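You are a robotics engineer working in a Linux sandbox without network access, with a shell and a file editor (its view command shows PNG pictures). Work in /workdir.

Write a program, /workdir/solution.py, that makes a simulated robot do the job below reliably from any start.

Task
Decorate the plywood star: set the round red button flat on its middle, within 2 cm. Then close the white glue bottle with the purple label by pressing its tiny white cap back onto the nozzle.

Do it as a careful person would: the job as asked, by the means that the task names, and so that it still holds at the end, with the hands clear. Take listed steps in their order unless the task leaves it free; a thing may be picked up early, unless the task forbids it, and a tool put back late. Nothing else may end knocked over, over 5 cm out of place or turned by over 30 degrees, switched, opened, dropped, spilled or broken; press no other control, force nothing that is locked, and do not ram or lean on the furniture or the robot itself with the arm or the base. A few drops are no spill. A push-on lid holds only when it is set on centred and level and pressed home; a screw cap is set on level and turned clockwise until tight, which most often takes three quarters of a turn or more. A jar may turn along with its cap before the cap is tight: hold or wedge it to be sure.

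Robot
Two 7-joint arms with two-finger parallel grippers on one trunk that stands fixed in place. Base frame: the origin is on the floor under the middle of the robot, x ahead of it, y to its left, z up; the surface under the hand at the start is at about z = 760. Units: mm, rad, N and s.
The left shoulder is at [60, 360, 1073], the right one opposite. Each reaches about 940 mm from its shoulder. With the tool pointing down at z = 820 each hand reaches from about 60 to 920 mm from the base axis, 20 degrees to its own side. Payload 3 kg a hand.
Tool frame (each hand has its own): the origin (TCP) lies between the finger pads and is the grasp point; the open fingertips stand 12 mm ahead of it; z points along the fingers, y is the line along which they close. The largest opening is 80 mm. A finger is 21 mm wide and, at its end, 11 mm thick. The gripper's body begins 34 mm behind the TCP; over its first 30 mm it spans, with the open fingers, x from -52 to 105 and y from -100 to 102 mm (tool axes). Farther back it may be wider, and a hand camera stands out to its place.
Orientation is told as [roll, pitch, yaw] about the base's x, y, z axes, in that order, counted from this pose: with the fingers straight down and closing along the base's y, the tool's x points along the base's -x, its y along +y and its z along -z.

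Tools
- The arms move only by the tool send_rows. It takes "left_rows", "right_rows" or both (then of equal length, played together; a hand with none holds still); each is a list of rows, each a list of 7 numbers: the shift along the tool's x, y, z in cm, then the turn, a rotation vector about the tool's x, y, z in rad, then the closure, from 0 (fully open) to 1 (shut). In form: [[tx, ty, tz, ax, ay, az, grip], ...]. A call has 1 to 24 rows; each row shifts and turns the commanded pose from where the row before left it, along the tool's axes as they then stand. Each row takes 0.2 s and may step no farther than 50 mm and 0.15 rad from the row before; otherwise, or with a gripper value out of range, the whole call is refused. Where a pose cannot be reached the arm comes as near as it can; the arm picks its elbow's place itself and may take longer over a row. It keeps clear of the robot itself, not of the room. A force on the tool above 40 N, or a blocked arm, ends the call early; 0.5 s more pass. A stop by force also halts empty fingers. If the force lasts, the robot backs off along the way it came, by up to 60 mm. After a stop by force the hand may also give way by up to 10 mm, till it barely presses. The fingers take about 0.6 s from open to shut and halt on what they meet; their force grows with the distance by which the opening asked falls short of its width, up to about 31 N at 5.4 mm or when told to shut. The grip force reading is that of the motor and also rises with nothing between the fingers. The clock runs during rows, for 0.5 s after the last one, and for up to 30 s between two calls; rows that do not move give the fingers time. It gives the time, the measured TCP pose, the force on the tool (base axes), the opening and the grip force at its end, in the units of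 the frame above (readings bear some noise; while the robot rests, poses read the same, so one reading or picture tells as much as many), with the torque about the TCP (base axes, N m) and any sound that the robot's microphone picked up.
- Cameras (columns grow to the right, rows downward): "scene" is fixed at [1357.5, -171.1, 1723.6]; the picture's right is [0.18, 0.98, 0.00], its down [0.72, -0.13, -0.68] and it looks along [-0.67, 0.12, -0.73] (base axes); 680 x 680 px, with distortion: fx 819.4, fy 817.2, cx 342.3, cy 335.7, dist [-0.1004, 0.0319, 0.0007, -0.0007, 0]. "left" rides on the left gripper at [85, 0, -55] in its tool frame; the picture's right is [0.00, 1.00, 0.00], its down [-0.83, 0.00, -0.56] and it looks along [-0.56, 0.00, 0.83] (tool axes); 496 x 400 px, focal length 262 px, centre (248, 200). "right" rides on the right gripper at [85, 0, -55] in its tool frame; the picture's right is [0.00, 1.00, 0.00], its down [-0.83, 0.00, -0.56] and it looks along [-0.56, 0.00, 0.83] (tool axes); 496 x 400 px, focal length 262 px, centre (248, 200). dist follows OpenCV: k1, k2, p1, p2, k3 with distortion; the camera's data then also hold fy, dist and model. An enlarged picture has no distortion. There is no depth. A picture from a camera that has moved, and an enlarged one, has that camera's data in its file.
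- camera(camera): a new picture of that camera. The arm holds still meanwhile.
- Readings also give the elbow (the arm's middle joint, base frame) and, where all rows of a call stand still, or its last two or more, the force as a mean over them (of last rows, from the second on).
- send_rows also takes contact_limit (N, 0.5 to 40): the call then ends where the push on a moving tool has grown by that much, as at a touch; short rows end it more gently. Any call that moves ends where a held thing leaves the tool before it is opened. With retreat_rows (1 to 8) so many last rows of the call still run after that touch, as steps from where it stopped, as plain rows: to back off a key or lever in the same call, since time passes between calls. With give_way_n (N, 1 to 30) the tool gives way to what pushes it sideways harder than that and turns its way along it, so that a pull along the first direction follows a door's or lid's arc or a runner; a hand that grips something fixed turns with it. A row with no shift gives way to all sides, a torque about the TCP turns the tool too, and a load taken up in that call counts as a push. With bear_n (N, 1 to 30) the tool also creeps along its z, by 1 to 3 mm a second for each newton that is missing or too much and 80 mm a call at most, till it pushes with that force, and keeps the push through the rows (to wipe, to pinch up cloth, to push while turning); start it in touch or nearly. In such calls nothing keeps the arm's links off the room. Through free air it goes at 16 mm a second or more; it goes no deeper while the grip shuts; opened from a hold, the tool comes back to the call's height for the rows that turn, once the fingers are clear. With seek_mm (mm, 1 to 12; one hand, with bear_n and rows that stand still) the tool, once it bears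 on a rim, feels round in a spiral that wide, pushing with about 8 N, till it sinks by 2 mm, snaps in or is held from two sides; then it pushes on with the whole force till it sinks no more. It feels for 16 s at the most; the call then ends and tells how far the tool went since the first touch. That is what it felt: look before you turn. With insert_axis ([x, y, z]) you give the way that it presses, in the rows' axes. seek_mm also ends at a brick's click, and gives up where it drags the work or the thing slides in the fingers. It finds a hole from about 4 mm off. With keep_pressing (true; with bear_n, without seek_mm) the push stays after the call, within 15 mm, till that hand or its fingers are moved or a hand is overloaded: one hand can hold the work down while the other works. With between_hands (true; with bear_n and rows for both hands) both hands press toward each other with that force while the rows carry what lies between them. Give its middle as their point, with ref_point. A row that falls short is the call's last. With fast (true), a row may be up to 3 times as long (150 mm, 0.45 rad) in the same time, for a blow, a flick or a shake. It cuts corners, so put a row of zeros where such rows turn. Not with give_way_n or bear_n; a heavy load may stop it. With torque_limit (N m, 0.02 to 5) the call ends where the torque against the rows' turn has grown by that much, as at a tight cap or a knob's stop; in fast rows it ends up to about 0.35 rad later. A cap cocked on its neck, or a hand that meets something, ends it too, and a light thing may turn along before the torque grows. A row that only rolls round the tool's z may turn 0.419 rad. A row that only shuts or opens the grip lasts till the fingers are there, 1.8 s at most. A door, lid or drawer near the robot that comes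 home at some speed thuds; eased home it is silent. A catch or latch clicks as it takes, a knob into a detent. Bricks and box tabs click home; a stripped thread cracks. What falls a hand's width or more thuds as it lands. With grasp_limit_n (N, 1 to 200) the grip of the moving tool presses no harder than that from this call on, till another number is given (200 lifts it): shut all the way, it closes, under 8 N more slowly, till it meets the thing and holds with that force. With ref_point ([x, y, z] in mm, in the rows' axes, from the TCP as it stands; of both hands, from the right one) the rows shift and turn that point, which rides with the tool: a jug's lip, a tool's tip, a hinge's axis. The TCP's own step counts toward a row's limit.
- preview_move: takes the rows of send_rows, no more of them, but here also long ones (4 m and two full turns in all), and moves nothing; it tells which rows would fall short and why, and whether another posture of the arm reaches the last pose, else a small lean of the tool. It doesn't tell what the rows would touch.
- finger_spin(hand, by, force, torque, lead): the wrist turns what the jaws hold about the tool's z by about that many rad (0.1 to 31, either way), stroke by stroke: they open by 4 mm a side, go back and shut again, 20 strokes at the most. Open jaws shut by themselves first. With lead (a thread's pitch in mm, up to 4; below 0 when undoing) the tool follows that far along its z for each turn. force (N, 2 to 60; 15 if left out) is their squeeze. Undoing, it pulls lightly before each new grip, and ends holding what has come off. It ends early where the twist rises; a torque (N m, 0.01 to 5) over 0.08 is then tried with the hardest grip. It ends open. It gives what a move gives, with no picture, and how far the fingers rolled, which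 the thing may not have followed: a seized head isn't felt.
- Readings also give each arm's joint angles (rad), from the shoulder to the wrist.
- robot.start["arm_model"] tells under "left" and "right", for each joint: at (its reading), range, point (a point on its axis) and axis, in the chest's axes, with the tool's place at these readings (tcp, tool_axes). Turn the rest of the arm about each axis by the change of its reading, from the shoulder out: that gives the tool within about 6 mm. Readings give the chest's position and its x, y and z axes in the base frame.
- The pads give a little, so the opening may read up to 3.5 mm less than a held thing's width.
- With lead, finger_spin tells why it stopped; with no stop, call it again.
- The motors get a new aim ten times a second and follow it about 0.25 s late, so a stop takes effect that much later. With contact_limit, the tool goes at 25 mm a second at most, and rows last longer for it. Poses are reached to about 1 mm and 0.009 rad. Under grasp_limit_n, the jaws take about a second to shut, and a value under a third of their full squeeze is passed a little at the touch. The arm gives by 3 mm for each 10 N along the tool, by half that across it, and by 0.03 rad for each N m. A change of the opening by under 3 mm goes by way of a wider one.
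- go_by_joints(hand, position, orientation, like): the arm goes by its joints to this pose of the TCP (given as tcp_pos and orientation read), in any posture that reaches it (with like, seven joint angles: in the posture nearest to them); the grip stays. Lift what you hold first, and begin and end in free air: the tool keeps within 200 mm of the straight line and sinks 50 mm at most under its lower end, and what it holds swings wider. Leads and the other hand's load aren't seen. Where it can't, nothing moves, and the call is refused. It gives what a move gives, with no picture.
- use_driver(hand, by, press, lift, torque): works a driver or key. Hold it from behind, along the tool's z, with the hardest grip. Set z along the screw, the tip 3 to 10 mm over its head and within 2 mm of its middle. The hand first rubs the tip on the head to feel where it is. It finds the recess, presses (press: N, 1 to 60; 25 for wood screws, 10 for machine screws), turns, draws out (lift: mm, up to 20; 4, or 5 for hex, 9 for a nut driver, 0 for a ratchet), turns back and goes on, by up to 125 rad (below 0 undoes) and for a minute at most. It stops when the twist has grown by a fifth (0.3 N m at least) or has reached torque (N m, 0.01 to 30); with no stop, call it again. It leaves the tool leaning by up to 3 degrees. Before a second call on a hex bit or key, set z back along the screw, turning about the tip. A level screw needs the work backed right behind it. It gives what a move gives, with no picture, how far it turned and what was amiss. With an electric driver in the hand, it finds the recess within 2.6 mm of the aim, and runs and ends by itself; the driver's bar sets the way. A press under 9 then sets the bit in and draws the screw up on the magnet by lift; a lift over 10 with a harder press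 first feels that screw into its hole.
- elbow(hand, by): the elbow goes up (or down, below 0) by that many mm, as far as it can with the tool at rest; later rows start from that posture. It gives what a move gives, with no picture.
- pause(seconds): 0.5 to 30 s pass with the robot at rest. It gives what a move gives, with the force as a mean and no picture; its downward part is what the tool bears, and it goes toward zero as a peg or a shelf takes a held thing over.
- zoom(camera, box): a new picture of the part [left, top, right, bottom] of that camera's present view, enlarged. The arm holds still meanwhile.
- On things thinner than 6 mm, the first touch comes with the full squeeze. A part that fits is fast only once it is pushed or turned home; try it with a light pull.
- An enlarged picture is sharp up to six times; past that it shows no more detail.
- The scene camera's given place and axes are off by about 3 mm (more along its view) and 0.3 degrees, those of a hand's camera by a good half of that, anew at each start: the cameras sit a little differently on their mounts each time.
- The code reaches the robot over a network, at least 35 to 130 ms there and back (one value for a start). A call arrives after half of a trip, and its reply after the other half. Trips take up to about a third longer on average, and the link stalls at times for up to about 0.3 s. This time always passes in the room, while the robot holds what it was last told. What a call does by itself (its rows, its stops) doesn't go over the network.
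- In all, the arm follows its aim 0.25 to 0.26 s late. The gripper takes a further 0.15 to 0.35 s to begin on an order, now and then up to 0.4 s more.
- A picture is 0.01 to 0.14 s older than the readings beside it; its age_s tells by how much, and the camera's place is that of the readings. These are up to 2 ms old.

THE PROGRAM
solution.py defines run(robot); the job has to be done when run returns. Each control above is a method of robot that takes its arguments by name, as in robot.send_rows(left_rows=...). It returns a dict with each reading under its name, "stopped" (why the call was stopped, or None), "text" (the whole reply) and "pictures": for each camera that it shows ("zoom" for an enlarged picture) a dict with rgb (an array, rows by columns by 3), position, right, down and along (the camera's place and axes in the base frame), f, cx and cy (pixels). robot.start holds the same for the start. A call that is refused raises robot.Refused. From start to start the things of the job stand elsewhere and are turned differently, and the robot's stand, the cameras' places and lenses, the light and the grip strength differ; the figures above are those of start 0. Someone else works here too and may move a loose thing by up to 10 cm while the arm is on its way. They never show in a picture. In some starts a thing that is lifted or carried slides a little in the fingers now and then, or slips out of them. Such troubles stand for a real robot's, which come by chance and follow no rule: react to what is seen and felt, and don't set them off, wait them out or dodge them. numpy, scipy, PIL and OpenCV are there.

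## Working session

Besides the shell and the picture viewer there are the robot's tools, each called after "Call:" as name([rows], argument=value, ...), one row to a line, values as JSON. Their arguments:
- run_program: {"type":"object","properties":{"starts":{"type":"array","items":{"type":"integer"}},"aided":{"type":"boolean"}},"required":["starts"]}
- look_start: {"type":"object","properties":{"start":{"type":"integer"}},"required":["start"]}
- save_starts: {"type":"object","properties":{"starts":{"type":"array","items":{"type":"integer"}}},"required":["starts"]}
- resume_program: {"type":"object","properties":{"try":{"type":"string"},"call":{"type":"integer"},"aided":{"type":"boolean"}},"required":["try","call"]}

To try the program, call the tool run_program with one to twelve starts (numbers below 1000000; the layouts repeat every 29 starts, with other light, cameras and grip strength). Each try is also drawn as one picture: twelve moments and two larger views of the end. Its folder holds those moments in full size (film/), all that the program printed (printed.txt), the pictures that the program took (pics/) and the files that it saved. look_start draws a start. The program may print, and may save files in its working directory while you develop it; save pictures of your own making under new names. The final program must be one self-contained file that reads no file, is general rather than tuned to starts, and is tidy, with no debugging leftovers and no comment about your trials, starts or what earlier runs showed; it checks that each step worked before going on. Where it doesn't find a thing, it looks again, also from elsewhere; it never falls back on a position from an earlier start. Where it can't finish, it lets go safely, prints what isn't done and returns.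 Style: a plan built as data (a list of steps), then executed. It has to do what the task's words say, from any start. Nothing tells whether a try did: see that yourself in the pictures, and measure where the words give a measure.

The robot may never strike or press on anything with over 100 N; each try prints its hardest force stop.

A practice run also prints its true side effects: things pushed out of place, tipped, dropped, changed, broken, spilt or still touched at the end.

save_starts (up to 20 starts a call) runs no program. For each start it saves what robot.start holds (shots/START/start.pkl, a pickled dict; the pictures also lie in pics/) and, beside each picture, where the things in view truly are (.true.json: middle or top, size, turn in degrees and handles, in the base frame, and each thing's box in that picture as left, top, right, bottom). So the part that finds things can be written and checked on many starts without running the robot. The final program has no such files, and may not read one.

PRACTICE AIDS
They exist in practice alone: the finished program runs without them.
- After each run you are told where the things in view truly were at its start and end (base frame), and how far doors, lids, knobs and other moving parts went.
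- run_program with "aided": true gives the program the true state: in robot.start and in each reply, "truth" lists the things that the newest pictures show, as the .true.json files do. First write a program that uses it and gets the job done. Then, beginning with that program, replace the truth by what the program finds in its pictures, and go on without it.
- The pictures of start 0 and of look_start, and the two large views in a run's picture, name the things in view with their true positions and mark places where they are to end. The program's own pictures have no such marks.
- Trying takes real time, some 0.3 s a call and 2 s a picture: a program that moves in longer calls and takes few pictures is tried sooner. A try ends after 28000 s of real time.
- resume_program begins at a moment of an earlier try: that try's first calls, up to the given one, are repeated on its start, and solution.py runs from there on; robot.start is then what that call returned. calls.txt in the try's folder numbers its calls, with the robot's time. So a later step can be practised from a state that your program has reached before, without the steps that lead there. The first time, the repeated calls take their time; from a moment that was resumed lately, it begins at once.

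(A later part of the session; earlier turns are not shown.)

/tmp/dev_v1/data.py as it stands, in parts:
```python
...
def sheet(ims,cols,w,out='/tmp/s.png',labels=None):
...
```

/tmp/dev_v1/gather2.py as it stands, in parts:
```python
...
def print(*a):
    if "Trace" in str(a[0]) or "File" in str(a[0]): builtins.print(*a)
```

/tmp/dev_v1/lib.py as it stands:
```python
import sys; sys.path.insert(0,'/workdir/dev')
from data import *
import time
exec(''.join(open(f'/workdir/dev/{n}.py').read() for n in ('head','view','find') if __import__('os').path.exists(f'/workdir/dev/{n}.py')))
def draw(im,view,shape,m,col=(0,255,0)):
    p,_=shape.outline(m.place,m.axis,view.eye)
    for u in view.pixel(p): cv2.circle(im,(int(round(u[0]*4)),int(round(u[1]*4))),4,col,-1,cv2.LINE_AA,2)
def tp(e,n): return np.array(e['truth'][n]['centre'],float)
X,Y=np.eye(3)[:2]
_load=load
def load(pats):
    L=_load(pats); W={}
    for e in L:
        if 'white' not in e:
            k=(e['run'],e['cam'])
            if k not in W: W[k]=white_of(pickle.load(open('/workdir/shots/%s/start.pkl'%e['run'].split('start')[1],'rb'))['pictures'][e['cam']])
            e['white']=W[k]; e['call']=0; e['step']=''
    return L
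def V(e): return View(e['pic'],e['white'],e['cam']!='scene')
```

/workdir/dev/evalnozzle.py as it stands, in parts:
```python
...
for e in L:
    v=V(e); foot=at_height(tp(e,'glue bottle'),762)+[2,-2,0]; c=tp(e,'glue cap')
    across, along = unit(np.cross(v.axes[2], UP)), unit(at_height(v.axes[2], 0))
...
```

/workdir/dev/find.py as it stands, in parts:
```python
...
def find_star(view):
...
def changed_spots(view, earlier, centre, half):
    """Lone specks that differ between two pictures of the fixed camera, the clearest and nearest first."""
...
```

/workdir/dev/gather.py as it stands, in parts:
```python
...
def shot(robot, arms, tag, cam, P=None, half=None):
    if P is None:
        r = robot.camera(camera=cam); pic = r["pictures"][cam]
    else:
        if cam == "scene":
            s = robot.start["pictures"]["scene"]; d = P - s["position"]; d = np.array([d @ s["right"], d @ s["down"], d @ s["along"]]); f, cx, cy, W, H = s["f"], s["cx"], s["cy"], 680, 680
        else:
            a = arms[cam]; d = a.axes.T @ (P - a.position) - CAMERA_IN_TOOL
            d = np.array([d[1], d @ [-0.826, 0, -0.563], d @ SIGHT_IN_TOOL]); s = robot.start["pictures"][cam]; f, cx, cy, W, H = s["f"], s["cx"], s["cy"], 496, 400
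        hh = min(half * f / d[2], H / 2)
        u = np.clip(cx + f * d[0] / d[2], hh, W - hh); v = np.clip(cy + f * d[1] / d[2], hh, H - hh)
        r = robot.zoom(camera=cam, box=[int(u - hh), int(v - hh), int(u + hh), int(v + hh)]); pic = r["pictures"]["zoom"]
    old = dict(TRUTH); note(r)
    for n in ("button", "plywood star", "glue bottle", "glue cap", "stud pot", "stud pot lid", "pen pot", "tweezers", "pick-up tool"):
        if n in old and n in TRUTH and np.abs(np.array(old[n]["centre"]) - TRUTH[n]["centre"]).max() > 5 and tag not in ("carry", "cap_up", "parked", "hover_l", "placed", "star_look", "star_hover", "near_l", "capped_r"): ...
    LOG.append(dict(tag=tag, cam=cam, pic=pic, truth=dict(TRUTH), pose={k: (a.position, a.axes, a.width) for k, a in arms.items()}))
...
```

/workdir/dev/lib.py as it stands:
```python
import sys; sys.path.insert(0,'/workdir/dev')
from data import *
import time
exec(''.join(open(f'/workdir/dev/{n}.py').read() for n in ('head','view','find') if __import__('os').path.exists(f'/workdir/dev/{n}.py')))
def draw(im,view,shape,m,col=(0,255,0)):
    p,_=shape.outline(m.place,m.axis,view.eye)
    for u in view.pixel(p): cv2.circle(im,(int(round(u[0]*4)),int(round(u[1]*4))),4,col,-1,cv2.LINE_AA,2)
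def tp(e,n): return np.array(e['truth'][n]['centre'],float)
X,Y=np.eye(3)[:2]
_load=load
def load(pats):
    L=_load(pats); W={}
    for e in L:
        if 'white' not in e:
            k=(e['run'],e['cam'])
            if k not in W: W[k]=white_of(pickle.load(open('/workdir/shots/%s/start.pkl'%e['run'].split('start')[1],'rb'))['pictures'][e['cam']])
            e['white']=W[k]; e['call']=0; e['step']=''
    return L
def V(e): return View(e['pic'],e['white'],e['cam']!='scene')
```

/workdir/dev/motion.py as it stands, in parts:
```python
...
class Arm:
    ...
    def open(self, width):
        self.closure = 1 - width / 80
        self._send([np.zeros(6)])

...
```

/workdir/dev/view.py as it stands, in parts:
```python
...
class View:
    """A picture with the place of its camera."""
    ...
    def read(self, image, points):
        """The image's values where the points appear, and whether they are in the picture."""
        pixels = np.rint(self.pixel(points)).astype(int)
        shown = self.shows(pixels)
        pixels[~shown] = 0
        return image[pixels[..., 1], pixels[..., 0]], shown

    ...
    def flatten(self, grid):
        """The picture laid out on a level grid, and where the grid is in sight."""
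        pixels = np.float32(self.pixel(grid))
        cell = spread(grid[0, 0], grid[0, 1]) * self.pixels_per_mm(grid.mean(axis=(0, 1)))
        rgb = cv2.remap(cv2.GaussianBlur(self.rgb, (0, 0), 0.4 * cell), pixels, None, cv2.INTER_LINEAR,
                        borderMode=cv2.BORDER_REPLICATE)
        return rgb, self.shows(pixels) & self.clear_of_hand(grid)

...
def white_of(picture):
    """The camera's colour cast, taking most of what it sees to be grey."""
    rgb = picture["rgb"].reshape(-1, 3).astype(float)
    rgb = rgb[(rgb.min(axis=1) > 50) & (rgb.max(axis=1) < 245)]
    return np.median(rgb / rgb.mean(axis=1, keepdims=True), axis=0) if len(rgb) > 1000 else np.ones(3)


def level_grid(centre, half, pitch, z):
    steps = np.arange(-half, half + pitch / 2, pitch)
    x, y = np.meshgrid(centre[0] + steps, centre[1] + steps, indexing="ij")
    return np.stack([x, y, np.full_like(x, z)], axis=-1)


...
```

```bash
cd /workdir; grep -v drift runs/019_start16/notes.txt | cut -c1-200 | sed -n '/bring the cap/,$p' | head -60
```

```text
bring the cap over the nozzle [call 138, t=203.8]
    grip 7.90
heard thud
      stop stopped in row 8 (left hand): the held thing left the tool; the comman [742.7  85.5 950. ] [740.8  83.9 948.3] [-0.6, 0.0, -0.8] 0.00
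  SETBACK stopped in row 8 (left hand): the held thing left the tool; the commanded pose is now the measured one
find the bottle [call 142, t=209.8]
find the cap [call 145, t=215.4]
    see_cap [796.8  20.9 767. ] None true [659.  59. 767.]
    see_cap [797.8 121.9 767. ] None true [659.  59. 767.]
    see_cap [662.8  67.9 766. ] (array([659.3,  58.4, 766.2]), array([0.9, 0.3, 0. ]), 0.61) true [659.  59. 767.]
make room beside the cap [call 164, t=242.4]
    choose_cap_grasp [659.3  58.4 773. ] 18.75 0 True
    see_bottle [688.2  -8.6 762. ] true [688.  -7. 823.]
    grip 20.30
    feel_down -0.80 -77.47 0.00 [1.5, -0.6, 0.6]
    carry_bottle [760.3   8.1 762. ] [760.3   8.1 762. ]
    see_bottle [760.9   9.  762. ] true [760.  10. 823.]
pick up the cap [call 177, t=268.0]
    hover_over_cap False [659.5  59.2 766.2] 0.64 true [659.  59. 767.]
    feel_down 2.00 18.75 0.00 [-0.3, -0.4, 0.8]
    ease_off [659.3  59.  775. ] [0.4, -0.2, -0.1]
    grip 8.20
bring the cap over the nozzle [call 193, t=294.1]
    grip 8.00
heard thud
      stop stopped in row 3 (left hand): the held thing left the tool; the comman [745.4  66.9 950. ] [746.8  68.4 949.6] [0.0, 0.7, -0.4] 0.00
  SETBACK stopped in row 3 (left hand): the held thing left the tool; the commanded pose is now the measured one
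find the bottle [call 198, t=301.0]
find the cap [call 201, t=304.6]
    see_cap [691.8 -42.6 767. ] None true [957. 219. 765.]
    see_cap [698.8 -24.6 767. ] None true [957. 219. 765.]
    see_cap [754.8 -81.6 766. ] None true [957. 219. 765.]
      stop the arm fell short [ 724.9  -63.3 1085. ] [ 723.1  -63.4 1037. ] [0.4, 0.5, -0.9] 80.40
      stop the arm fell short [ 724.9  -63.3 1085. ] [ 720.8  -62.6 1045.5] [-0.2, 0.7, 0.4] 80.40
      stop the arm fell short [ 724.9  -63.3 1085. ] [ 721.   -61.8 1049.1] [0.2, -0.2, 0.2] 80.40
  SETBACK the arm fell short
find the bottle [call 225, t=339.5]
find the cap [call 227, t=341.2]
    see_cap [690.8 -41.6 767. ] None true [957. 219. 765.]
    see_cap [697.8 -24.6 767. ] None true [957. 219. 765.]
    see_cap [754.8 -81.6 766. ] None true [957. 219. 765.]
      stop the arm fell short [ 725.6  -62.4 1085. ] [ 722.5  -59.8 1045.6] [-0.7, -0.9, -0.6] 80.40
      stop the arm fell short [ 725.6  -62.4 1085. ] [ 722.1  -59.3 1047.3] [-0.8, 0.3, -0.3] 80.40
      stop the arm fell short [ 725.6  -62.4 1085. ] [ 721.3  -59.7 1050. ] [-0.6, 0.2, 1.1] 80.40
  SETBACK the arm fell short
find the bottle [call 251, t=375.7]
find the cap [call 253, t=377.3]
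    see_cap [692.8 -40.6 767. ] None true [957. 219. 765.]
    see_cap [698.8 -23.6 767. ] None true [957. 219. 765.]
    see_cap [754.8 -81.6 766. ] None true [957. 219. 765.]
      stop the arm fell short [ 725.   -63.6 1085. ] [ 723.3  -60.9 1036.6] [-0.4, 0.1, -0.6] 80.40
      stop the arm fell short [ 725.   -63.6 1085. ] [ 721.2  -60.5 1044.1] [-0.9, 0.3, -0.2] 80.40
      stop the arm fell short [ 725.   -63.6 1085. ] [ 720.2  -60.4 1050.1] [1.0, 1.0, 0.1] 80.40
  SETBACK the arm fell short
find the bottle [call 277, t=416.0]
find the cap [call 279, t=418.3]
    see_cap [690.8 -42.6 767. ] None true [957. 219. 765.]
    see_cap [679.8 146.4 767. ] None true [957. 219. 765.]
    see_cap [754.8 -81.6 766. ] None true [957. 219. 765.]
      stop the arm fell short [ 724.6  -63.4 1085. ] [ 724.9  -61.6 1028. ] [-0.1, 0.2, -0.4] 80.40
```

```bash
cd /workdir; grep -v drift runs/019_start21/notes.txt | cut -c1-200 | sed -n '/bring the cap/,$p' | head -150
```

```text
bring the cap over the nozzle [call 121, t=198.0]
    grip 8.10
heard thud
      stop stopped in row 8 (left hand): the held thing left the tool; the comman [742.  135.2 950. ] [742.  134.7 935.4] [0.1, -0.4, 1.0] 0.00
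  SETBACK stopped in row 8 (left hand): the held thing left the tool; the commanded pose is now the measured one
find the bottle [call 125, t=203.2]
find the cap [call 139, t=223.7]
    see_cap [785.  145.7 767. ] (array([785.5, 146. , 766.2]), array([0.9, 0.3, 0. ]), 0.5) true [786. 148. 767.]
make room beside the cap [call 150, t=238.8]
    choose_cap_grasp [785.5 145.9 773. ] 18.75 0 False
pick up the cap [call 150, t=238.8]
    hover_over_cap False [786.  149.4 766.2] 0.55 true [786. 148. 767.]
    feel_down 1.20 18.75 0.00 [-0.5, -0.4, 0.6]
    ease_off [784.7 149.7 775.4] [0.3, 0.0, -0.1]
    grip 8.20
  SETBACK the cap has to be laid down and taken again
lay down a badly held cap [call 166, t=271.5]
      stop stopped in row 6 (left hand): the held thing left the tool; the comman [785.7 149.2 905. ] [785.1 150.3 905.6] [0.6, 0.4, -0.3] 0.00
  SETBACK stopped in row 6 (left hand): the held thing left the tool; the commanded pose is now the measured one
find the bottle [call 169, t=275.4]
find the cap [call 183, t=296.4]
    see_cap [795.5  69.9 767. ] None true [863. 160. 765.]
    see_cap [796.5  94.9 767. ] None true [863. 160. 765.]
    see_cap [745.5  19.9 766. ] None true [863. 160. 765.]
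    see_cap [ 681.5 -130.1  766. ] None true [863. 160. 765.]
    see_cap [869.5 179.9 766. ] None true [863. 160. 765.]
    see_cap [711.5 229.9 766. ] None true [863. 160. 765.]
    see_cap [729.5 151.9 766. ] None true [863. 160. 765.]
    see_cap [463.5 173.9 766. ] None true [863. 160. 765.]
    see_cap [794.5 147.9 767. ] None true [863. 160. 765.]
    see_cap [794.5  51.9 767. ] None true [863. 160. 765.]
    see_cap [794.5 172.9 767. ] None true [863. 160. 765.]
    see_cap [794.5 196.9 767. ] None true [863. 160. 765.]
    see_cap [865.5 163.2 767. ] (array([863.2, 162.4, 767.3]), array([0., 0., 1.]), 0.4) true [863. 160. 765.]
      stop the arm fell short [ 826.4  171.4 1085. ] [ 824.4  174.3 1036.3] [0.3, -0.5, 0.3] 79.60
      stop the arm fell short [ 826.4  171.4 1085. ] [ 822.8  173.9 1042.7] [-0.2, -0.5, -0.7] 79.60
      stop the arm fell short [ 826.4  171.4 1085. ] [ 820.6  173.5 1049.9] [0.3, 0.2, 0.5] 79.60
  SETBACK the arm fell short
find the bottle [call 241, t=371.1]
find the cap [call 254, t=388.1]
    see_cap [795.5 144.9 767. ] None true [863. 160. 765.]
    see_cap [796.5  94.9 767. ] None true [863. 160. 765.]
    see_cap [745.5  19.9 766. ] None true [863. 160. 765.]
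    see_cap [ 681.5 -130.1  766. ] None true [863. 160. 765.]
    see_cap [871.5 179.9 766. ] (array([861.8, 164. , 767.3]), array([0., 0., 1.]), 0.37) true [863. 160. 765.]
      stop the arm fell short [ 827.8  189.9 1085. ] [ 825.7  190.3 1045.8] [-0.1, -0.3, 1.1] 79.60
      stop the arm fell short [ 827.8  189.9 1085. ] [ 824.9  191.  1049.7] [0.0, -0.5, -0.3] 79.60
      stop the arm fell short [ 827.8  189.9 1085. ] [ 823.8  191.3 1053.1] [-0.1, -0.1, 0.4] 79.60
  SETBACK the arm fell short
find the bottle [call 281, t=429.6]
find the cap [call 292, t=444.9]
    see_cap [658.5  72.9 767. ] None true [863. 160. 765.]
    see_cap [796.5  94.9 767. ] None true [863. 160. 765.]
    see_cap [745.5  19.9 766. ] None true [863. 160. 765.]
    see_cap [ 681.5 -130.1  766. ] None true [863. 160. 765.]
    see_cap [869.5 179.9 766. ] None true [863. 160. 765.]
    see_cap [713.5 229.9 766. ] None true [863. 160. 765.]
    see_cap [727.5 153.9 766. ] None true [863. 160. 765.]
    see_cap [463.5 173.9 766. ] (array([460. , 174. , 766.2]), array([0.1, 1. , 0. ]), 0.39) true [863. 160. 765.]
make room beside the cap [call 327, t=499.1]
    choose_cap_grasp [460.  173.9 773. ] -93.75 0 True
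pick up the cap [call 327, t=499.1]
  SETBACK the cap does not lie as it did
find the bottle [call 334, t=520.2]
find the cap [call 348, t=540.8]
    see_cap [551.  258.9 767. ] None true [863. 160. 765.]
    see_cap [566.  117.9 767. ] (array([567.5, 120.2, 766.2]), array([-0.9,  0.3,  0. ]), 0.43) true [863. 160. 765.]
make room beside the cap [call 368, t=573.4]
    choose_cap_grasp [567.5 120.2 773. ] -18.75 0 True
pick up the cap [call 368, t=573.4]
  SETBACK the cap does not lie as it did
find the bottle [call 375, t=593.7]
find the cap [call 387, t=608.8]
    see_cap [566.5 118.2 767. ] (array([566.8, 120. , 766.2]), array([0.3, 0.9, 0. ]), 0.41) true [863. 160. 765.]
make room beside the cap [call 398, t=626.0]
    choose_cap_grasp [566.8 119.9 773. ] -108.75 0 True
    see_bottle [659.3  82.6 762. ] true [658.  85. 824.]
    grip 20.50
    feel_down 4.00 -74.05 0.00 [-0.2, -0.3, 0.9]
    carry_bottle [714.7 101.3 762. ] [714.4 101.3 762. ]
    see_bottle [708.  100.7 762. ] true [706. 102. 823.]
    grip 20.40
    feel_down -0.50 -74.05 0.00 [-0.8, -0.2, -0.2]
    carry_bottle [714.7 101.3 762. ] [714.4 100.5 762. ]
    see_bottle [715.3 100.2 762. ] true [713. 102. 823.]
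pick up the cap [call 421, t=667.6]
  SETBACK the cap does not lie as it did
find the bottle [call 427, t=679.4]
find the cap [call 430, t=685.2]
    see_cap [566.8 117.9 767. ] (array([566.2, 119.2, 766.2]), array([0.3, 0.9, 0. ]), 0.4) true [863. 160. 765.]
make room beside the cap [call 442, t=704.5]
    choose_cap_grasp [566.2 119.2 773. ] 71.25 0 True
pick up the cap [call 442, t=704.5]
  SETBACK the cap does not lie as it did
find the bottle [call 450, t=725.8]
find the cap [call 453, t=731.8]
    see_cap [567.2 118.2 767. ] (array([566.2, 119.2, 766.2]), array([0.4, 0.9, 0. ]), 0.45) true [863. 160. 765.]
    see_cap [561.2 241.2 767. ] None true [863. 160. 765.]
    see_cap [746.2  19.2 766. ] None true [863. 160. 765.]
    see_cap [ 682.2 -130.8  766. ] None true [863. 160. 765.]
    see_cap [582.2 137.2 766. ] (array([569.8, 120.7, 766.2]), array([0.4, 0.9, 0. ]), 0.52) true [863. 160. 765.]
    see_cap [462.2 173.2 766. ] None true [863. 160. 765.]
    see_cap [556.2  59.2 766. ] None true [863. 160. 765.]
    see_cap [710.2 229.2 766. ] None true [863. 160. 765.]
    see_cap [552.2 260.2 767. ] None true [863. 160. 765.]
    see_cap [711.2 107.2 767. ] None true [863. 160. 765.]
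    see_cap [562.2 263.2 767. ] None true [863. 160. 765.]
    see_cap [569.2 248.2 767. ] None true [863. 160. 765.]
    see_cap [549.2 241.2 767. ] None true [863. 160. 765.]
    see_cap [793.2  73.2 767. ] None true [863. 160. 765.]
    see_cap [793.2  97.2 767. ] None true [863. 160. 765.]
    see_cap [794.2 171.2 767. ] None true [863. 160. 765.]
    see_cap [815.2 387.4 767. ] None true [863. 160. 765.]
    see_cap [790.2 153.4 767. ] None true [863. 160. 765.]
    see_cap [790.2 177.4 767. ] None true [863. 160. 765.]
    see_cap [615.2 298.4 767. ] None true [863. 160. 765.]
    see_cap [571.2 301.4 767. ] None true [863. 160. 765.]
    see_cap [530.2 266.4 767. ] None true [863. 160. 765.]
    see_cap [333.2 241.2 767. ] None true [863. 160. 765.]
    see_cap [304.2 -25.8 767. ] None true [863. 160. 765.]
    see_cap [304.2  51.2 767. ] None true [863. 160. 765.]
    see_cap [518.2  10.  767. ] None true [863. 160. 765.]
    see_cap [473.2 -70.  767. ] None true [863. 160. 765.]
    see_cap [449.2 -70.  767. ] None true [863. 160. 765.]
    see_cap [792.2 -55.  767. ] None true [863. 160. 765.]
    see_cap [793.2  46.  767. ] None true [863. 160. 765.]
    see_cap [775.2 -71.  767. ] None true [863. 160. 765.]
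  SETBACK the cap is nowhere to be seen
find the bottle [call 568, t=877.4]
find the cap [call 571, t=880.9]
    see_cap [567.2 118.2 767. ] (array([566.5, 119.4, 766.2]), array([0.4, 0.9, 0. ]), 0.41) true [863. 160. 765.]
make room beside the cap [call 583, t=896.1]
    choose_cap_grasp [566.5 119.4 773. ] 67.50 0 True
pick up the cap [call 583, t=896.1]
  SETBACK the cap does not lie as it did
find the bottle [call 591, t=919.2]
find the cap [call 594, t=925.1]
    see_cap [566.5 118.4 767. ] (array([567.2, 119. , 766.2]), array([0.4, 0.9, 0. ]), 0.41) true [863. 160. 765.]
make room beside the cap [call 606, t=942.4]
    choose_cap_grasp [567.2 118.9 773. ] 67.50 0 True
pick up the cap [call 606, t=942.4]
  SETBACK the cap does not lie as it did
find the bottle [call 614, t=966.2]
find the cap [call 617, t=972.1]
    see_cap [567.2 117.9 767. ] (array([566. , 119.4, 766.2]), array([0.4, 0.9, 0. ]), 0.41) true [863. 160. 765.]
make room beside the cap [call 629, t=987.9]
    choose_cap_grasp [566.  119.4 773. ] 67.50 0 True
pick up the cap [call 629, t=987.9]
  SETBACK the cap does not lie as it did
find the bottle [call 637, t=1010.1]
```

```bash
cd /workdir; cat dev/kin.py dev/data.py; cat dev/view.py
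```

```text
import numpy as np, pickle
from scipy.spatial.transform import Rotation as Rot
from scipy.optimize import least_squares
import sys; sys.path.insert(0,'/workdir/dev')
from base import *
st=pickle.load(open('/workdir/shots/0/start.pkl','rb'))
def fk(h,q):
    m=st['arm_model'][h]; R=np.eye(3); t=np.zeros(3); pts=[]
    for i in range(7):
        a=np.array(m['axis'][i]); a=a/np.linalg.norm(a); p=np.array(m['point'][i])
        pts.append(R@p+t+[0,0,1073])
        Q=Rot.from_rotvec(a*(q[i]-m['at'][i])).as_matrix()
        t=t+R@(p-Q@p); R=R@Q
    return R@np.array(m['tcp'])+t+[0,0,1073], R@np.array(m['tool_axes']).T, np.array(pts)
def ik(h,p,R,q0=None,margin=0.05):
    m=st['arm_model'][h]; rg=np.array(m['range']); q0=np.array(m['at'] if q0 is None else q0)
    def f(q):
        a,A,_=fk(h,q); return np.r_[a-p,200*Rot.from_matrix(A@R.T).as_rotvec(),0.3*(q-q0)]
    r=least_squares(f,np.clip(q0,rg[:,0]+margin+.01,rg[:,1]-margin-.01),bounds=(rg[:,0]+margin,rg[:,1]-margin))
    return r.x, np.linalg.norm(r.fun[:6])
def side(az,up=0):
    z=np.array([np.cos(np.radians(az))*np.cos(np.radians(up)),np.sin(np.radians(az))*np.cos(np.radians(up)),np.sin(np.radians(up))])
    y=np.cross(z,[0,0,1]); y/=np.linalg.norm(y); return np.column_stack([np.cross(y,z),y,z])
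if __name__=='__main__':
    np.set_printoptions(precision=2,suppress=True,linewidth=150)
    print(fk('left',[0.178, 0.452, 0.073, 1.737, -0.038, 0.958, 0.267])[0])
    for P in [(692,136),(742,136),(792,136),(792,86),(820,86),(860,100)]:
        q,e=ik('left',np.array([*P,775]),frame(-160),[0.2,.5,0,1.5,0,1,-2.4]); print(P,q,round(e,1))
    for P in [(610,110),(660,110),(719,129),(769,79)]:
      for az in [-30,-45,-60,-75,-90,-110]:
        best=[]
        for q0 in ([0.2,.5,0,1.5,1,0.5,-2.4],[0.2,.5,0,1.5,-1,0.5,-2.4],[0.2,.5,0,1.5,1,0.5,1],[0.2,.5,0,1.5,-1,0.5,1]):
            q,e=ik('left',np.array([*P,885]),side(az),q0)
            if e<1: best.append(q)
        print(P,az,best[:1], best and fk('left',best[0])[2][[3,4,6]].round().tolist())
import pickle, glob, numpy as np, cv2
def load(pats=("010_*","011_*")):
    out=[]
    for p in pats:
        for d in sorted(glob.glob(f'/workdir/runs/{p}/log.pkl')):
            for e in pickle.load(open(d,'rb')): e['run']=d.split('/')[-2]; out.append(e)
    return out
def sheet(ims,cols,w,out='/tmp/s.png',labels=None):
    h=max(int(i.shape[0]*w/i.shape[1]) for i in ims); rows=(len(ims)+cols-1)//cols
    W=np.zeros((rows*h,cols*w,3),np.uint8)
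    for k,i in enumerate(ims):
        if i.ndim==2: i=np.dstack([i]*3)
        i=cv2.resize(np.ascontiguousarray(i),(w,int(i.shape[0]*w/i.shape[1])),interpolation=cv2.INTER_AREA)
        if labels: cv2.putText(i,str(labels[k]),(2,12),0,0.42,(0,255,255),1)
        W[k//cols*h:k//cols*h+i.shape[0],k%cols*w:k%cols*w+w]=i
    cv2.imwrite(out,W[...,::-1])


# ---------------------------------------------------------------- pictures

EDGE_BINS = 12


class View:
    """A picture with the place of its camera."""

    def __init__(self, picture, white=1.0, on_hand=True):
        self.picture, self.white, self.on_hand = picture, white, on_hand
        rgb = picture["rgb"]
        self.eye = np.array(picture["position"], float)
        self.axes = np.array([picture["right"], picture["down"], picture["along"]], float)
        self.focal, self.centre = picture["f"], np.array([picture["cx"], picture["cy"]])
        self.size = np.array(rgb.shape[1::-1])
        if "dist" in picture:
            lens, ideal = (np.array([[self.focal, 0, self.centre[0]], [0, fy, self.centre[1]], [0, 0, 1]])
                           for fy in (picture.get("fy", self.focal), self.focal))
            rgb = cv2.undistort(rgb, lens, np.array(picture["dist"], float), None, ideal)
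        self.rgb = rgb.astype(np.float32) / np.float32(white)

    def pixel(self, points):
        local = (points - self.eye) @ self.axes.T
        return self.centre + self.focal * local[..., :2] / np.maximum(local[..., 2:], 1.0)

    def ray(self, pixels):
        flat = (pixels - self.centre) / self.focal
        return flat @ self.axes[:2] + self.axes[2]

    def on_level(self, pixels, z):
        rays = self.ray(pixels)
        return self.eye + rays * np.asarray((z - self.eye[2]) / np.minimum(rays[..., 2], -0.05))[..., None]

    def shows(self, pixels):
        return ((pixels >= 2) & (pixels <= self.size - 3)).all(axis=-1)

    def pixels_per_mm(self, point):
        return self.focal / ((point - self.eye) @ self.axes[2])

    def read(self, image, points):
        """The image's values where the points appear, and whether they are in the picture."""
        pixels = np.rint(self.pixel(points)).astype(int)
        shown = self.shows(pixels)
        pixels[~shown] = 0
        return image[pixels[..., 1], pixels[..., 0]], shown

    def clear_of_hand(self, points):
        """Whether the sight of these points passes the camera's own fingers."""
        local = (points - self.eye) @ self.axes.T
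        return (local[..., 1] < 0.24 * local[..., 2]) | (not self.on_hand)

    def repainted(self, rgb):
        view = View(self.picture, self.white, self.on_hand)
        view.rgb = rgb
        return view

    def without_lines(self, pixels):
        """The same view with bright lines thinner than this wiped out."""
        brush = cv2.getStructuringElement(cv2.MORPH_ELLIPSE, (2 * round(pixels / 2) + 1,) * 2)
        return self.repainted(cv2.morphologyEx(self.rgb, cv2.MORPH_OPEN, brush))

    def flatten(self, grid):
        """The picture laid out on a level grid, and where the grid is in sight."""
        pixels = np.float32(self.pixel(grid))
        cell = spread(grid[0, 0], grid[0, 1]) * self.pixels_per_mm(grid.mean(axis=(0, 1)))
        rgb = cv2.remap(cv2.GaussianBlur(self.rgb, (0, 0), 0.4 * cell), pixels, None, cv2.INTER_LINEAR,
                        borderMode=cv2.BORDER_REPLICATE)
        return rgb, self.shows(pixels) & self.clear_of_hand(grid)

    @cached_property
    def brightest(self):
        return np.percentile(self.rgb.min(axis=2), 98)

    def is_white(self, rgb):
        return (np.ptp(rgb, axis=-1) < 0.2 * rgb.max(axis=-1)) & (rgb.min(axis=-1) > 0.52 * self.brightest)

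    def tint(self, red, green, blue):
        return self.rgb @ np.float32([red, green, blue]) / (self.rgb.sum(axis=2) + 30)

    @cached_property
    def gradient(self):
        """Steps in relative brightness, from the colour channel that shows them best."""
        smooth = cv2.GaussianBlur(np.log(self.rgb + 25), (0, 0), 1.5)
        across, down = cv2.Sobel(smooth, -1, 1, 0) * 0.47, cv2.Sobel(smooth, -1, 0, 1) * 0.47
        channel = np.argmax(across ** 2 + down ** 2, axis=2)[..., None]
        return [np.take_along_axis(part, channel, 2)[..., 0] for part in (across, down)]

    @cached_property
    def edges(self):
        across, down = self.gradient
        weak = max(0.03, 2.5 * np.percentile(np.hypot(across, down), 25))
        steps = [(part * 4000).astype(np.int16) for part in (across, down)]
        return cv2.Canny(*steps, weak * 4000, weak * 8000, L2gradient=True) > 0

    @cached_property
    def edge_distance(self):
        """For each direction of the edge normal: pixels to the nearest such edge."""
        normal = np.arctan2(*self.gradient[::-1]) * EDGE_BINS / np.pi
        maps = []
        for k in range(EDGE_BINS):
            off = np.abs((normal - k + EDGE_BINS / 2) % EDGE_BINS - EDGE_BINS / 2)
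            maps.append(cv2.distanceTransform(np.uint8(~(self.edges & (off < 1.1))), cv2.DIST_L2, 5))
        return np.array(maps)


def white_of(picture):
    """The camera's colour cast, taking most of what it sees to be grey."""
    rgb = picture["rgb"].reshape(-1, 3).astype(float)
    rgb = rgb[(rgb.min(axis=1) > 50) & (rgb.max(axis=1) < 245)]
    return np.median(rgb / rgb.mean(axis=1, keepdims=True), axis=0) if len(rgb) > 1000 else np.ones(3)


def level_grid(centre, half, pitch, z):
    steps = np.arange(-half, half + pitch / 2, pitch)
    x, y = np.meshgrid(centre[0] + steps, centre[1] + steps, indexing="ij")
    return np.stack([x, y, np.full_like(x, z)], axis=-1)


# ---------------------------------------------------------------- turned shapes


@dataclass(frozen=True)
class Shape:
    """A turned thing: (height, radius) along its axis, the rings that show, and the part to match."""
    profile: tuple
    rings: tuple
    lowest: float = -math.inf
    spacing: float = 0.7

    def outline(self, place, axis, eye):
        """Points and tangents of the edges seen from the eye."""
        heights, radii = np.array(self.profile, float).T
        rise = (eye - place) @ axis
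        away = np.linalg.norm(eye - place - rise * axis)
        front = (eye - place - rise * axis) / away
        points, tangents = [], []
        for height, radius in self.rings:
            angle = np.arange(0, 2 * np.pi, self.spacing / radius)
            points.append(np.c_[radius * np.cos(angle), radius * np.sin(angle), np.full_like(angle, height)])
            tangents.append(np.c_[-np.sin(angle), np.cos(angle), np.zeros_like(angle)])
        for (h0, r0), (h1, r1) in zip(self.profile, self.profile[1:]):
            slope = (r1 - r0) / (h1 - h0)
            cosine = (r0 + slope * (rise - h0)) / away
            along = np.arange(self.spacing / 2, h1 - h0, self.spacing)[:, None]
            for side in (1, -1) if abs(cosine) < 1 and h0 >= self.lowest else ():
                outward = np.array([cosine, side * math.sqrt(1 - cosine ** 2), 0.0])
                points.append(r0 * outward + h0 * UP + along * (slope * outward + UP))
                tangents.append(np.tile(slope * outward + UP, (len(along), 1)))
        points, tangents = np.vstack(points), np.vstack(tangents)
        sight = points[:, None] + unit([away, 0.0, rise] - points)[:, None] * np.geomspace(0.5, 120, 24)[:, None]
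        solid = np.interp(sight[..., 2], heights, radii, left=0, right=0)
        seen = (np.hypot(sight[..., 0], sight[..., 1]) > solid - 0.15).all(axis=1)
        frame = np.array([front, np.cross(axis, front), axis])
        return place + points[seen] @ frame, tangents[seen] @ frame


BOTTLE_RADIUS, BOTTLE_HEIGHT, COLLAR_HEIGHT = 17.0, 122.0, 99.0
CAP_RADIUS, CAP_LENGTH, CAP_BORE, CAP_HOME = 4.2, 10.6, 3.15, 118.0
BOTTLE_PROFILE = ((0, 17.2), (72.5, 17.2), (79.5, 15), (85.9, 10.6), (98.5, 10.6), (98.6, 4.85), (121.2, 1.5), (122, 1))
CAP_PROFILE = ((-CAP_LENGTH / 2, CAP_RADIUS), (CAP_LENGTH / 2, CAP_RADIUS))
BOTTLE = Shape(BOTTLE_PROFILE, ((1.7, 17.2), (51.5, 17.2), (64.5, 17.2), (86, 10.6), (98.5, 10.6)), spacing=2.0)
NOZZLE = Shape(BOTTLE_PROFILE, ((98.5, 10.6), (121.2, 1.5)), lowest=98.6, spacing=0.7)
NECK = Shape(BOTTLE_PROFILE[:4] + ((97.6, 10.55), (98.3, 9.7), (98.6, 4.7), (110, 3.15)), ((98.3, 9.7),), lowest=85)
TIP = Shape(((111, 3.0),) + BOTTLE_PROFILE[-2:], ((121.2, 1.5),), spacing=0.4)
CAP = Shape(CAP_PROFILE, CAP_PROFILE)
CAP_MOUTH = Shape(CAP_PROFILE, ((CAP_LENGTH / 2 + 0.01, CAP_BORE),), lowest=math.inf, spacing=0.4)


@dataclass
class Match:
    place: np.ndarray
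    axis: np.ndarray
    score: float


def agreement(view, shape, place, axis, shifts, tolerance):
    """For each shift of the shape: the share of its outline that lies on edges of the picture."""
    points, tangents = shape.outline(place, axis, view.eye)
    along = view.pixel(points + 0.1 * tangents) - view.pixel(points)
    bins = np.rint(np.arctan2(along[:, 0], -along[:, 1]) * EDGE_BINS / np.pi).astype(int) % EDGE_BINS
    weights = np.linalg.norm(along, axis=1)
    pixels = np.rint(view.pixel(points + shifts[:, None])).astype(int)
    shown = view.shows(pixels)
    pixels[~shown] = 0
    width = max(1.0, tolerance * view.pixels_per_mm(points.mean(axis=0)))
    near = np.exp(-0.5 * (view.edge_distance[bins, pixels[..., 1], pixels[..., 0]] / width) ** 2)
    return (near * shown) @ weights / np.maximum(shown @ weights, 0.6 * weights.sum())


def lattice(spans, step):
    """Shifts that fill the given half-spans (vectors) about a step apart."""
    ticks = [np.linspace(-1, 1, 2 * math.ceil(np.linalg.norm(span) / step) + 1) for span in spans]
    return np.stack(np.meshgrid(*ticks), axis=-1).reshape(-1, len(spans)) @ np.array(spans)


def match_shape(views, shape, place, spans, step, axis=UP, hinge=None, swing=0.0, finest=0.25):
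    """Best pose of a shape: shifted within the spans, and swung about the hinge by up to so many degrees."""
    best, turn_step = Match(np.array(place, float), axis, 0.0), 15.0
    while True:
        shifts, found = lattice(spans, step), []
        for angle in np.arange(-swing, swing + 0.01, turn_step) if swing else (0.0,):
            turned = Rotation.from_rotvec(hinge * angle, degrees=True).apply(best.axis) if swing else axis
            scores = np.mean([agreement(v, shape, best.place, turned, shifts, 0.7 * step) for v in views], axis=0)
            found.append(Match(best.place + shifts[scores.argmax()], turned, scores.max()))
        best = max(found, key=lambda match: match.score)
        if step <= finest:
            return best
        spans = [unit(np.array(span, float)) * 1.5 * step for span in spans]
        step, swing, turn_step = step / 2, swing and turn_step, turn_step / 2
```

```bash
cd /workdir; cat > /tmp/a.py <<'E'
exec(open('/workdir/dev/lib.py').read())
L=load(('019_start21',))
sel=[e for e in L if e['tag'] in('see_cap','hover_over_cap') and (e['call'] in range(228,241) or e['call'] in range(272,281) or e['call'] in range(322,335) or e['call'] in range(360,376))]
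print([(e['call'],e['tag']) for e in sel])
sc=[e for e in L if e['cam']=='scene']
print([(e['call'],e['tag']) for e in sc])
ov=[e for e in L if e['tag']=='overview']
print([(e['call']) for e in ov])
ims=[e['pic']['rgb'] for e in sel]+[ov[2]['pic']['rgb'],ov[3]['pic']['rgb']]
sheet(ims,6,250,labels=[e['call'] for e in sel]+['ov','ov'])
E
python3 /tmp/a.py
```

```text
[(229, 'see_cap'), (236, 'see_cap'), (272, 'see_cap'), (274, 'see_cap'), (276, 'see_cap'), (332, 'hover_over_cap'), (361, 'see_cap'), (373, 'hover_over_cap')]
[(14, 'sights'), (48, 'sights'), (130, 'sights'), (174, 'sights'), (199, 'cap_guesses'), (245, 'sights'), (270, 'cap_guesses'), (285, 'sights'), (308, 'cap_guesses'), (339, 'sights'), (380, 'sights'), (470, 'cap_guesses'), (657, 'cap_guesses')]
[89, 148, 192, 221, 232, 234, 263, 301, 357, 396, 440, 463, 485, 498, 507, 523, 532, 551, 560, 581, 604, 627, 650]
```

View /tmp/s.png

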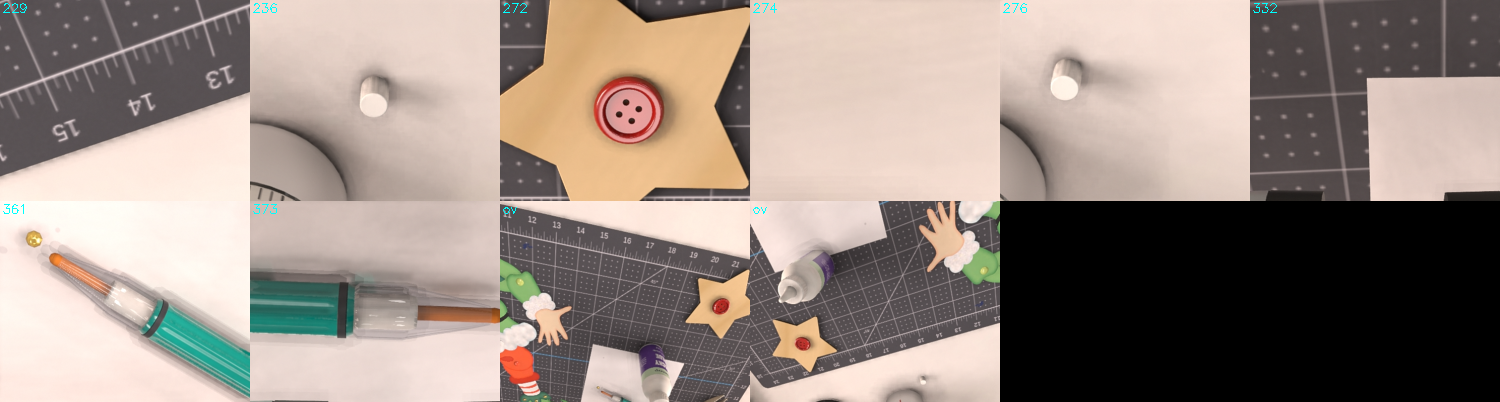

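```bash
cd /workdir; cat > /tmp/a.py <<'E'
exec(open('/workdir/dev/lib.py').read())
import os
np.set_printoptions(precision=1,suppress=True)
ims=[]
for run in ('019_start21','019_start4','019_start16','019_start23','016_start4','016_start16','017_start4','017_start16','018_start19'):
    L=load((run,))
    n=run.split('start')[1]
    st=pickle.load(open(f'/workdir/shots/{n}/start.pkl','rb'))
    first=View(st['pictures']['scene'],white_of(st['pictures']['scene']),False)
    seen=set()
    for e in L:
        if e['cam']=='scene' and e['tag']!='sights' and 'glue cap' in e['truth']:
            t=tp(e,'glue cap')
            if tuple(t) in seen: continue
            seen.add(tuple(t))
            v=V(e); s=find_star(v); 
            off=tp(e,'plywood star' if 'plywood star' in e['truth'] else [k for k in e['truth'] if 'star' in k][0])-s.place if s else None
            g=changed_spots(v,first,t+[60,60,0],450)[:6]
            print(run,e['call'],'true',t,'staroff',off,[ (p[:2]+ (off[:2] if s else 0)-t[:2]).round().tolist() for p in g])
            if run=='019_start21':
                grid=level_grid(np.array([700,100,0.]),300,1.0,766)
                a,b=v.flatten(grid)[0],first.flatten(grid)[0]
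                ims+=[a.clip(0,255).astype(np.uint8),b.clip(0,255).astype(np.uint8),(128+400*np.log((a+25)/(b+25))).clip(0,255).astype(np.uint8)]
sheet(ims[:3],3,500)
E
python3 /tmp/a.py
```

```text
019_start21 199 true [863. 160. 765.] staroff [ 3.5  4.4 -2. ] [[12.0, 24.0], [-112.0, -136.0], [-178.0, -286.0], [-148.0, 74.0], [-130.0, -4.0]]
019_start4 173 true [844. 135. 765.] staroff [-12.4   1.4  -2. ] [[2.0, 3.0], [-168.0, -169.0], [-192.0, -273.0], [-74.0, -251.0], [-0.0, -253.0], [68.0, -179.0]]
019_start16 162 true [659.  59. 767.] staroff [ 2.   2.7 -2. ] [[6.0, 11.0], [-12.0, -33.0], [98.0, -137.0], [-6.0, -275.0], [-380.0, 407.0], [100.0, -215.0]]
019_start16 218 true [957. 219. 765.] staroff [ 2.   2.5 -2. ] [[8.0, 4.0], [-200.0, -298.0], [-196.0, -376.0], [-78.0, 74.0]]
```

View /tmp/s.png

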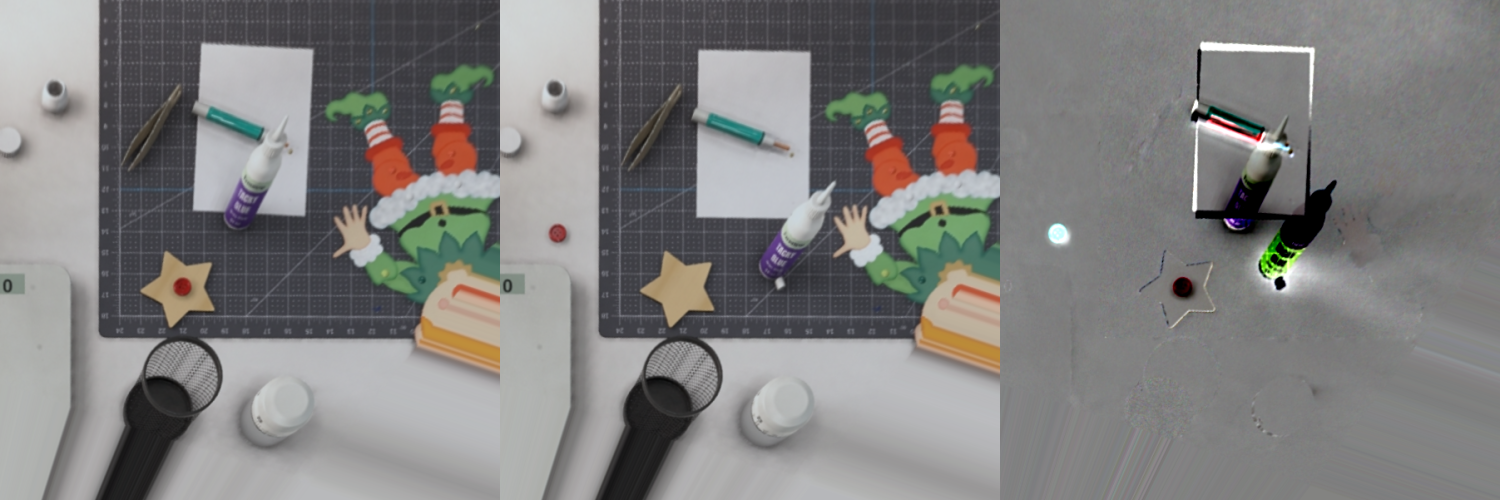

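```bash
cd /workdir; cat dev/capdata.py dev/evalcap.py; cat dev/bottle_exp.py dev/nopush.py; grep -v drift runs/019_start21/notes.txt | cut -c1-200 | sed -n '/find the cap/,/bring the cap/p' | head -24; grep -v drift runs/019_start23/notes.txt | cut -c1-200 | sed -n '/bring the cap/,$p' | head -30
```

```text
exec(open('/workdir/dev/lib.py').read())
def cap_entries(tags,pats=("012_*","013_*")):
    out=[]
    for e in load(pats):
        if e['tag'] not in tags or 'glue cap' not in e['truth']: continue
        if e['run']=='013_start12' and e['call']>265: 
            if e['call']>330: continue
            e['gone']=True
        c=tp(e,'glue cap')
        if c[2]>800: e['gone']=True
        out.append(e)
    return out
def crop(e,c,half=16,n=96):
    v=V(e); u=v.pixel(c); r=half*v.pixels_per_mm(c)
    M=np.float32([[2*r/n,0,u[0]-r],[0,2*r/n,u[1]-r]])
    return np.uint8(cv2.warpAffine(v.rgb,M,(n,n),flags=cv2.INTER_CUBIC|cv2.WARP_INVERSE_MAP).clip(0,255))
exec(open('/workdir/dev/capdata.py').read())
L=pickle.load(open('/tmp/near.pkl','rb')) if len(sys.argv)<2 else cap_entries(('near','see_cap','hover_over_cap'),sys.argv[1:])
rng=np.random.default_rng(0); bore=[]; S=[]
for e in L:
    v=V(e); c=tp(e,'glue cap'); mid=v.on_level(v.size/2,766); t=e['truth']['glue cap']
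    there=not e.get('gone') and spread(c,mid)<18
    if there and spread(c,mid)>8: mid=c+10*X
    ax=heading(t['yaw']+90) if t['tilt']>45 else UP
    hover=e['tag']=='hover_over_cap'
    if hover and ax@(v.eye-c)<0: ax=-ax
    m=find_cap(v,c+[*rng.uniform(-1.5,1.5,2),0] if hover and there else mid,TABLE_Z,Match(c,ax,1) if hover else None)
    k=(e['run'],e['call'],e['tag'])
    if not there:
        if m: print('FALSE',k,round(m.score,2),m.axis.round(1))
        continue
    if not m: print('MISS',k); continue
    ang=np.degrees(np.arccos(min(1,abs(m.axis@ax)))); S.append(m.score)
    if spread(m.place,c)>3.3 or ang>10: print('OFF',k,round(m.score,2),round(spread(m.place,c),1),round(ang))
    if hover and ax[2]==0 and unit(at_height(v.eye-c,0))@ax>0.8:
        ring=agreement(v, CAP_MOUTH, m.place, m.axis, lattice([0.4 * AHEAD, 0.4 * LEFT], 0.2), 0.2).max()
        bore.append((ring,e,c))
print(np.percentile(S,[0,5,25,50]).round(2))
bore.sort(key=lambda b:b[0])
sheet([crop(e,c,10) for _,e,c in bore],14,120,labels=['%.2f'%b[0] for b in bore])

# ======== what happens to the carried bottle
def held(job, tag):
    arm = job.left
    arm.camera.close_up(arm.position - 50 * UP, 75)
    t = TRUTH["glue bottle"]
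    say("     ", tag, "rel", arm.axes.T @ (tp("glue bottle") - arm.position), "tilt", t["tilt"], "w", arm.width, "gf", arm.reply["left_grip_force"], arm.reply["left_ft_force"])
    return t["tilt"]
def experiment(job):
    arm, home = job.left, job.bottle.copy()
    arm.open(48)
    way = azimuth([-84, -10]) + 90
    job.see_bottle(min(arm.yaws(home, way, 180), key=lambda yaw: abs(yaw - arm.yaw)))
    for i in range(26):
        goal = home + ([-84, -10, 0] if i % 2 == 0 else [0, 0, 0])
        lift = 4 if i < 14 else 15
        say("  carry", i, lift)
        collar = at_height(tp("glue bottle"), 762) + COLLAR_GRIP * UP
        arm.move(collar, step=5, touch=5)
        try:
            arm.grip(25)
            arm.move(arm.aim + lift * UP, step=2)
            arm.move(at_height(goal, arm.aim[2]), step=6)
            held(job, "moved")
            if arm.has(COLLAR_HOLD): arm.feel_down(collar[2])
        except Setback as e: say("   SETBACK", e); held(job, "after")
        arm.open(48); arm.move(arm.aim + 4 * UP); arm.move(arm.aim)
        if held(job, "open") > 30: break
PLAN = [wrap(Step("find the bottle", Job.find_the_bottle, tries=1)), wrap(Step("exp", experiment, tries=1))]
GIVING_UP = []

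# ======== let go of the cap without pressing it
_push = Job.push_down
def push_down(self, home):
    if STATE.get("skipped"): return _push(self, home)
    STATE["skipped"] = True
Job.push_down = push_down
PLAN = [s for s in PLAN if "button" not in s.name and "star" not in s.name and "look the" not in s.name]
find the cap [call 79, t=126.5]
    see_cap [741.2 134.3 767. ] (array([741. , 134.3, 766.2]), array([0.9, 0.3, 0. ]), 0.73) true [742. 136. 766.]
make room beside the cap [call 91, t=144.1]
    choose_cap_grasp [741.  134.3 773. ] -161.25 0 True
    see_bottle [720.6 128.4 762. ] true [719. 129. 823.]
    grip 20.50
    feel_down 2.20 -53.13 0.00 [1.0, 0.0, 0.2]
    carry_bottle [656.3  82.7 762. ] [657.2  81.9 762. ]
    see_bottle [660.1  83.2 762. ] true [658.  85. 824.]
pick up the cap [call 104, t=168.6]
    hover_over_cap False [742.7 134.8 766.2] 0.59 true [742. 136. 766.]
    feel_down 1.10 -161.25 0.00 [0.7, 0.8, 0.0]
    ease_off [742.7 135.  774.1] [-0.5, 0.1, -0.3]
    grip 8.60
bring the cap over the nozzle [call 121, t=198.0]
find the cap [call 139, t=223.7]
    see_cap [785.  145.7 767. ] (array([785.5, 146. , 766.2]), array([0.9, 0.3, 0. ]), 0.5) true [786. 148. 767.]
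make room beside the cap [call 150, t=238.8]
    choose_cap_grasp [785.5 145.9 773. ] 18.75 0 False
pick up the cap [call 150, t=238.8]
    hover_over_cap False [786.  149.4 766.2] 0.55 true [786. 148. 767.]
    feel_down 1.20 18.75 0.00 [-0.5, -0.4, 0.6]
    ease_off [784.7 149.7 775.4] [0.3, 0.0, -0.1]
    grip 8.20
bring the cap over the nozzle [call 92, t=138.7]
    grip 8.30
      stop stopped in row 8 (left hand): the held thing left the tool; the comman [742.6 133.1 950. ] [741.8 132.9 913.6] [0.0, -0.7, 0.7] 0.30
  SETBACK stopped in row 8 (left hand): the held thing left the tool; the commanded pose is now the measured one
find the bottle [call 96, t=143.5]
find the cap [call 99, t=149.8]
    see_cap [742.8 129.9 767. ] (array([743.8, 130.4, 766.2]), array([1. , 0.1, 0. ]), 0.65) true [742. 131. 767.]
make room beside the cap [call 111, t=165.1]
    choose_cap_grasp [743.8 130.4 773. ] -172.50 0 True
pick up the cap [call 111, t=165.1]
    hover_over_cap False [742.3 130.4 766.2] 0.58 true [742. 131. 767.]
    feel_down 1.20 -172.50 0.00 [0.7, 0.4, 0.5]
    ease_off [743.1 130.6 775.1] [-0.1, 0.6, 0.0]
    grip 8.40
bring the cap over the nozzle [call 124, t=188.1]
    grip 8.40
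press the cap on [call 135, t=211.6]
    measure_cap rel [ -2.5   3.2 155. ] true [ -1.   0. 144.] tilt 18.58 score 0.51 intool [10.3  0.6  5. ]
    measure_cap rel [  0.7   0.1 143. ] true [  0.   1. 144.] tilt -0.17 score 0.58 intool [-1.8  0.4  9.8]
      stop stopped in row 20 (left hand): the force on the tool changed by as muc [660.1  83.5 875.3] [659.6  82.4 882.1] [0.1, -0.1, 3.1] 8.40
heard snap
    ease_off [659.5  83.  877.6] [-0.4, -0.1, 1.6]
    push_down True [659.5  83.  877.6] 881.78
make sure that the cap is home [call 161, t=244.2]
    cap_height -1.75 true [662.  73. 880.] [662.  73. 823.]
put the bottle back [call 165, t=245.7]
    see_bottle [661.6  73.4 762. ] true [662.  73. 823.]
    grip 20.20
    feel_down 3.40 -45.57 0.00 [1.0, -1.1, -0.3]
    carry_bottle [717.2 129.7 762. ] [717.3 130.5 762. ]
```

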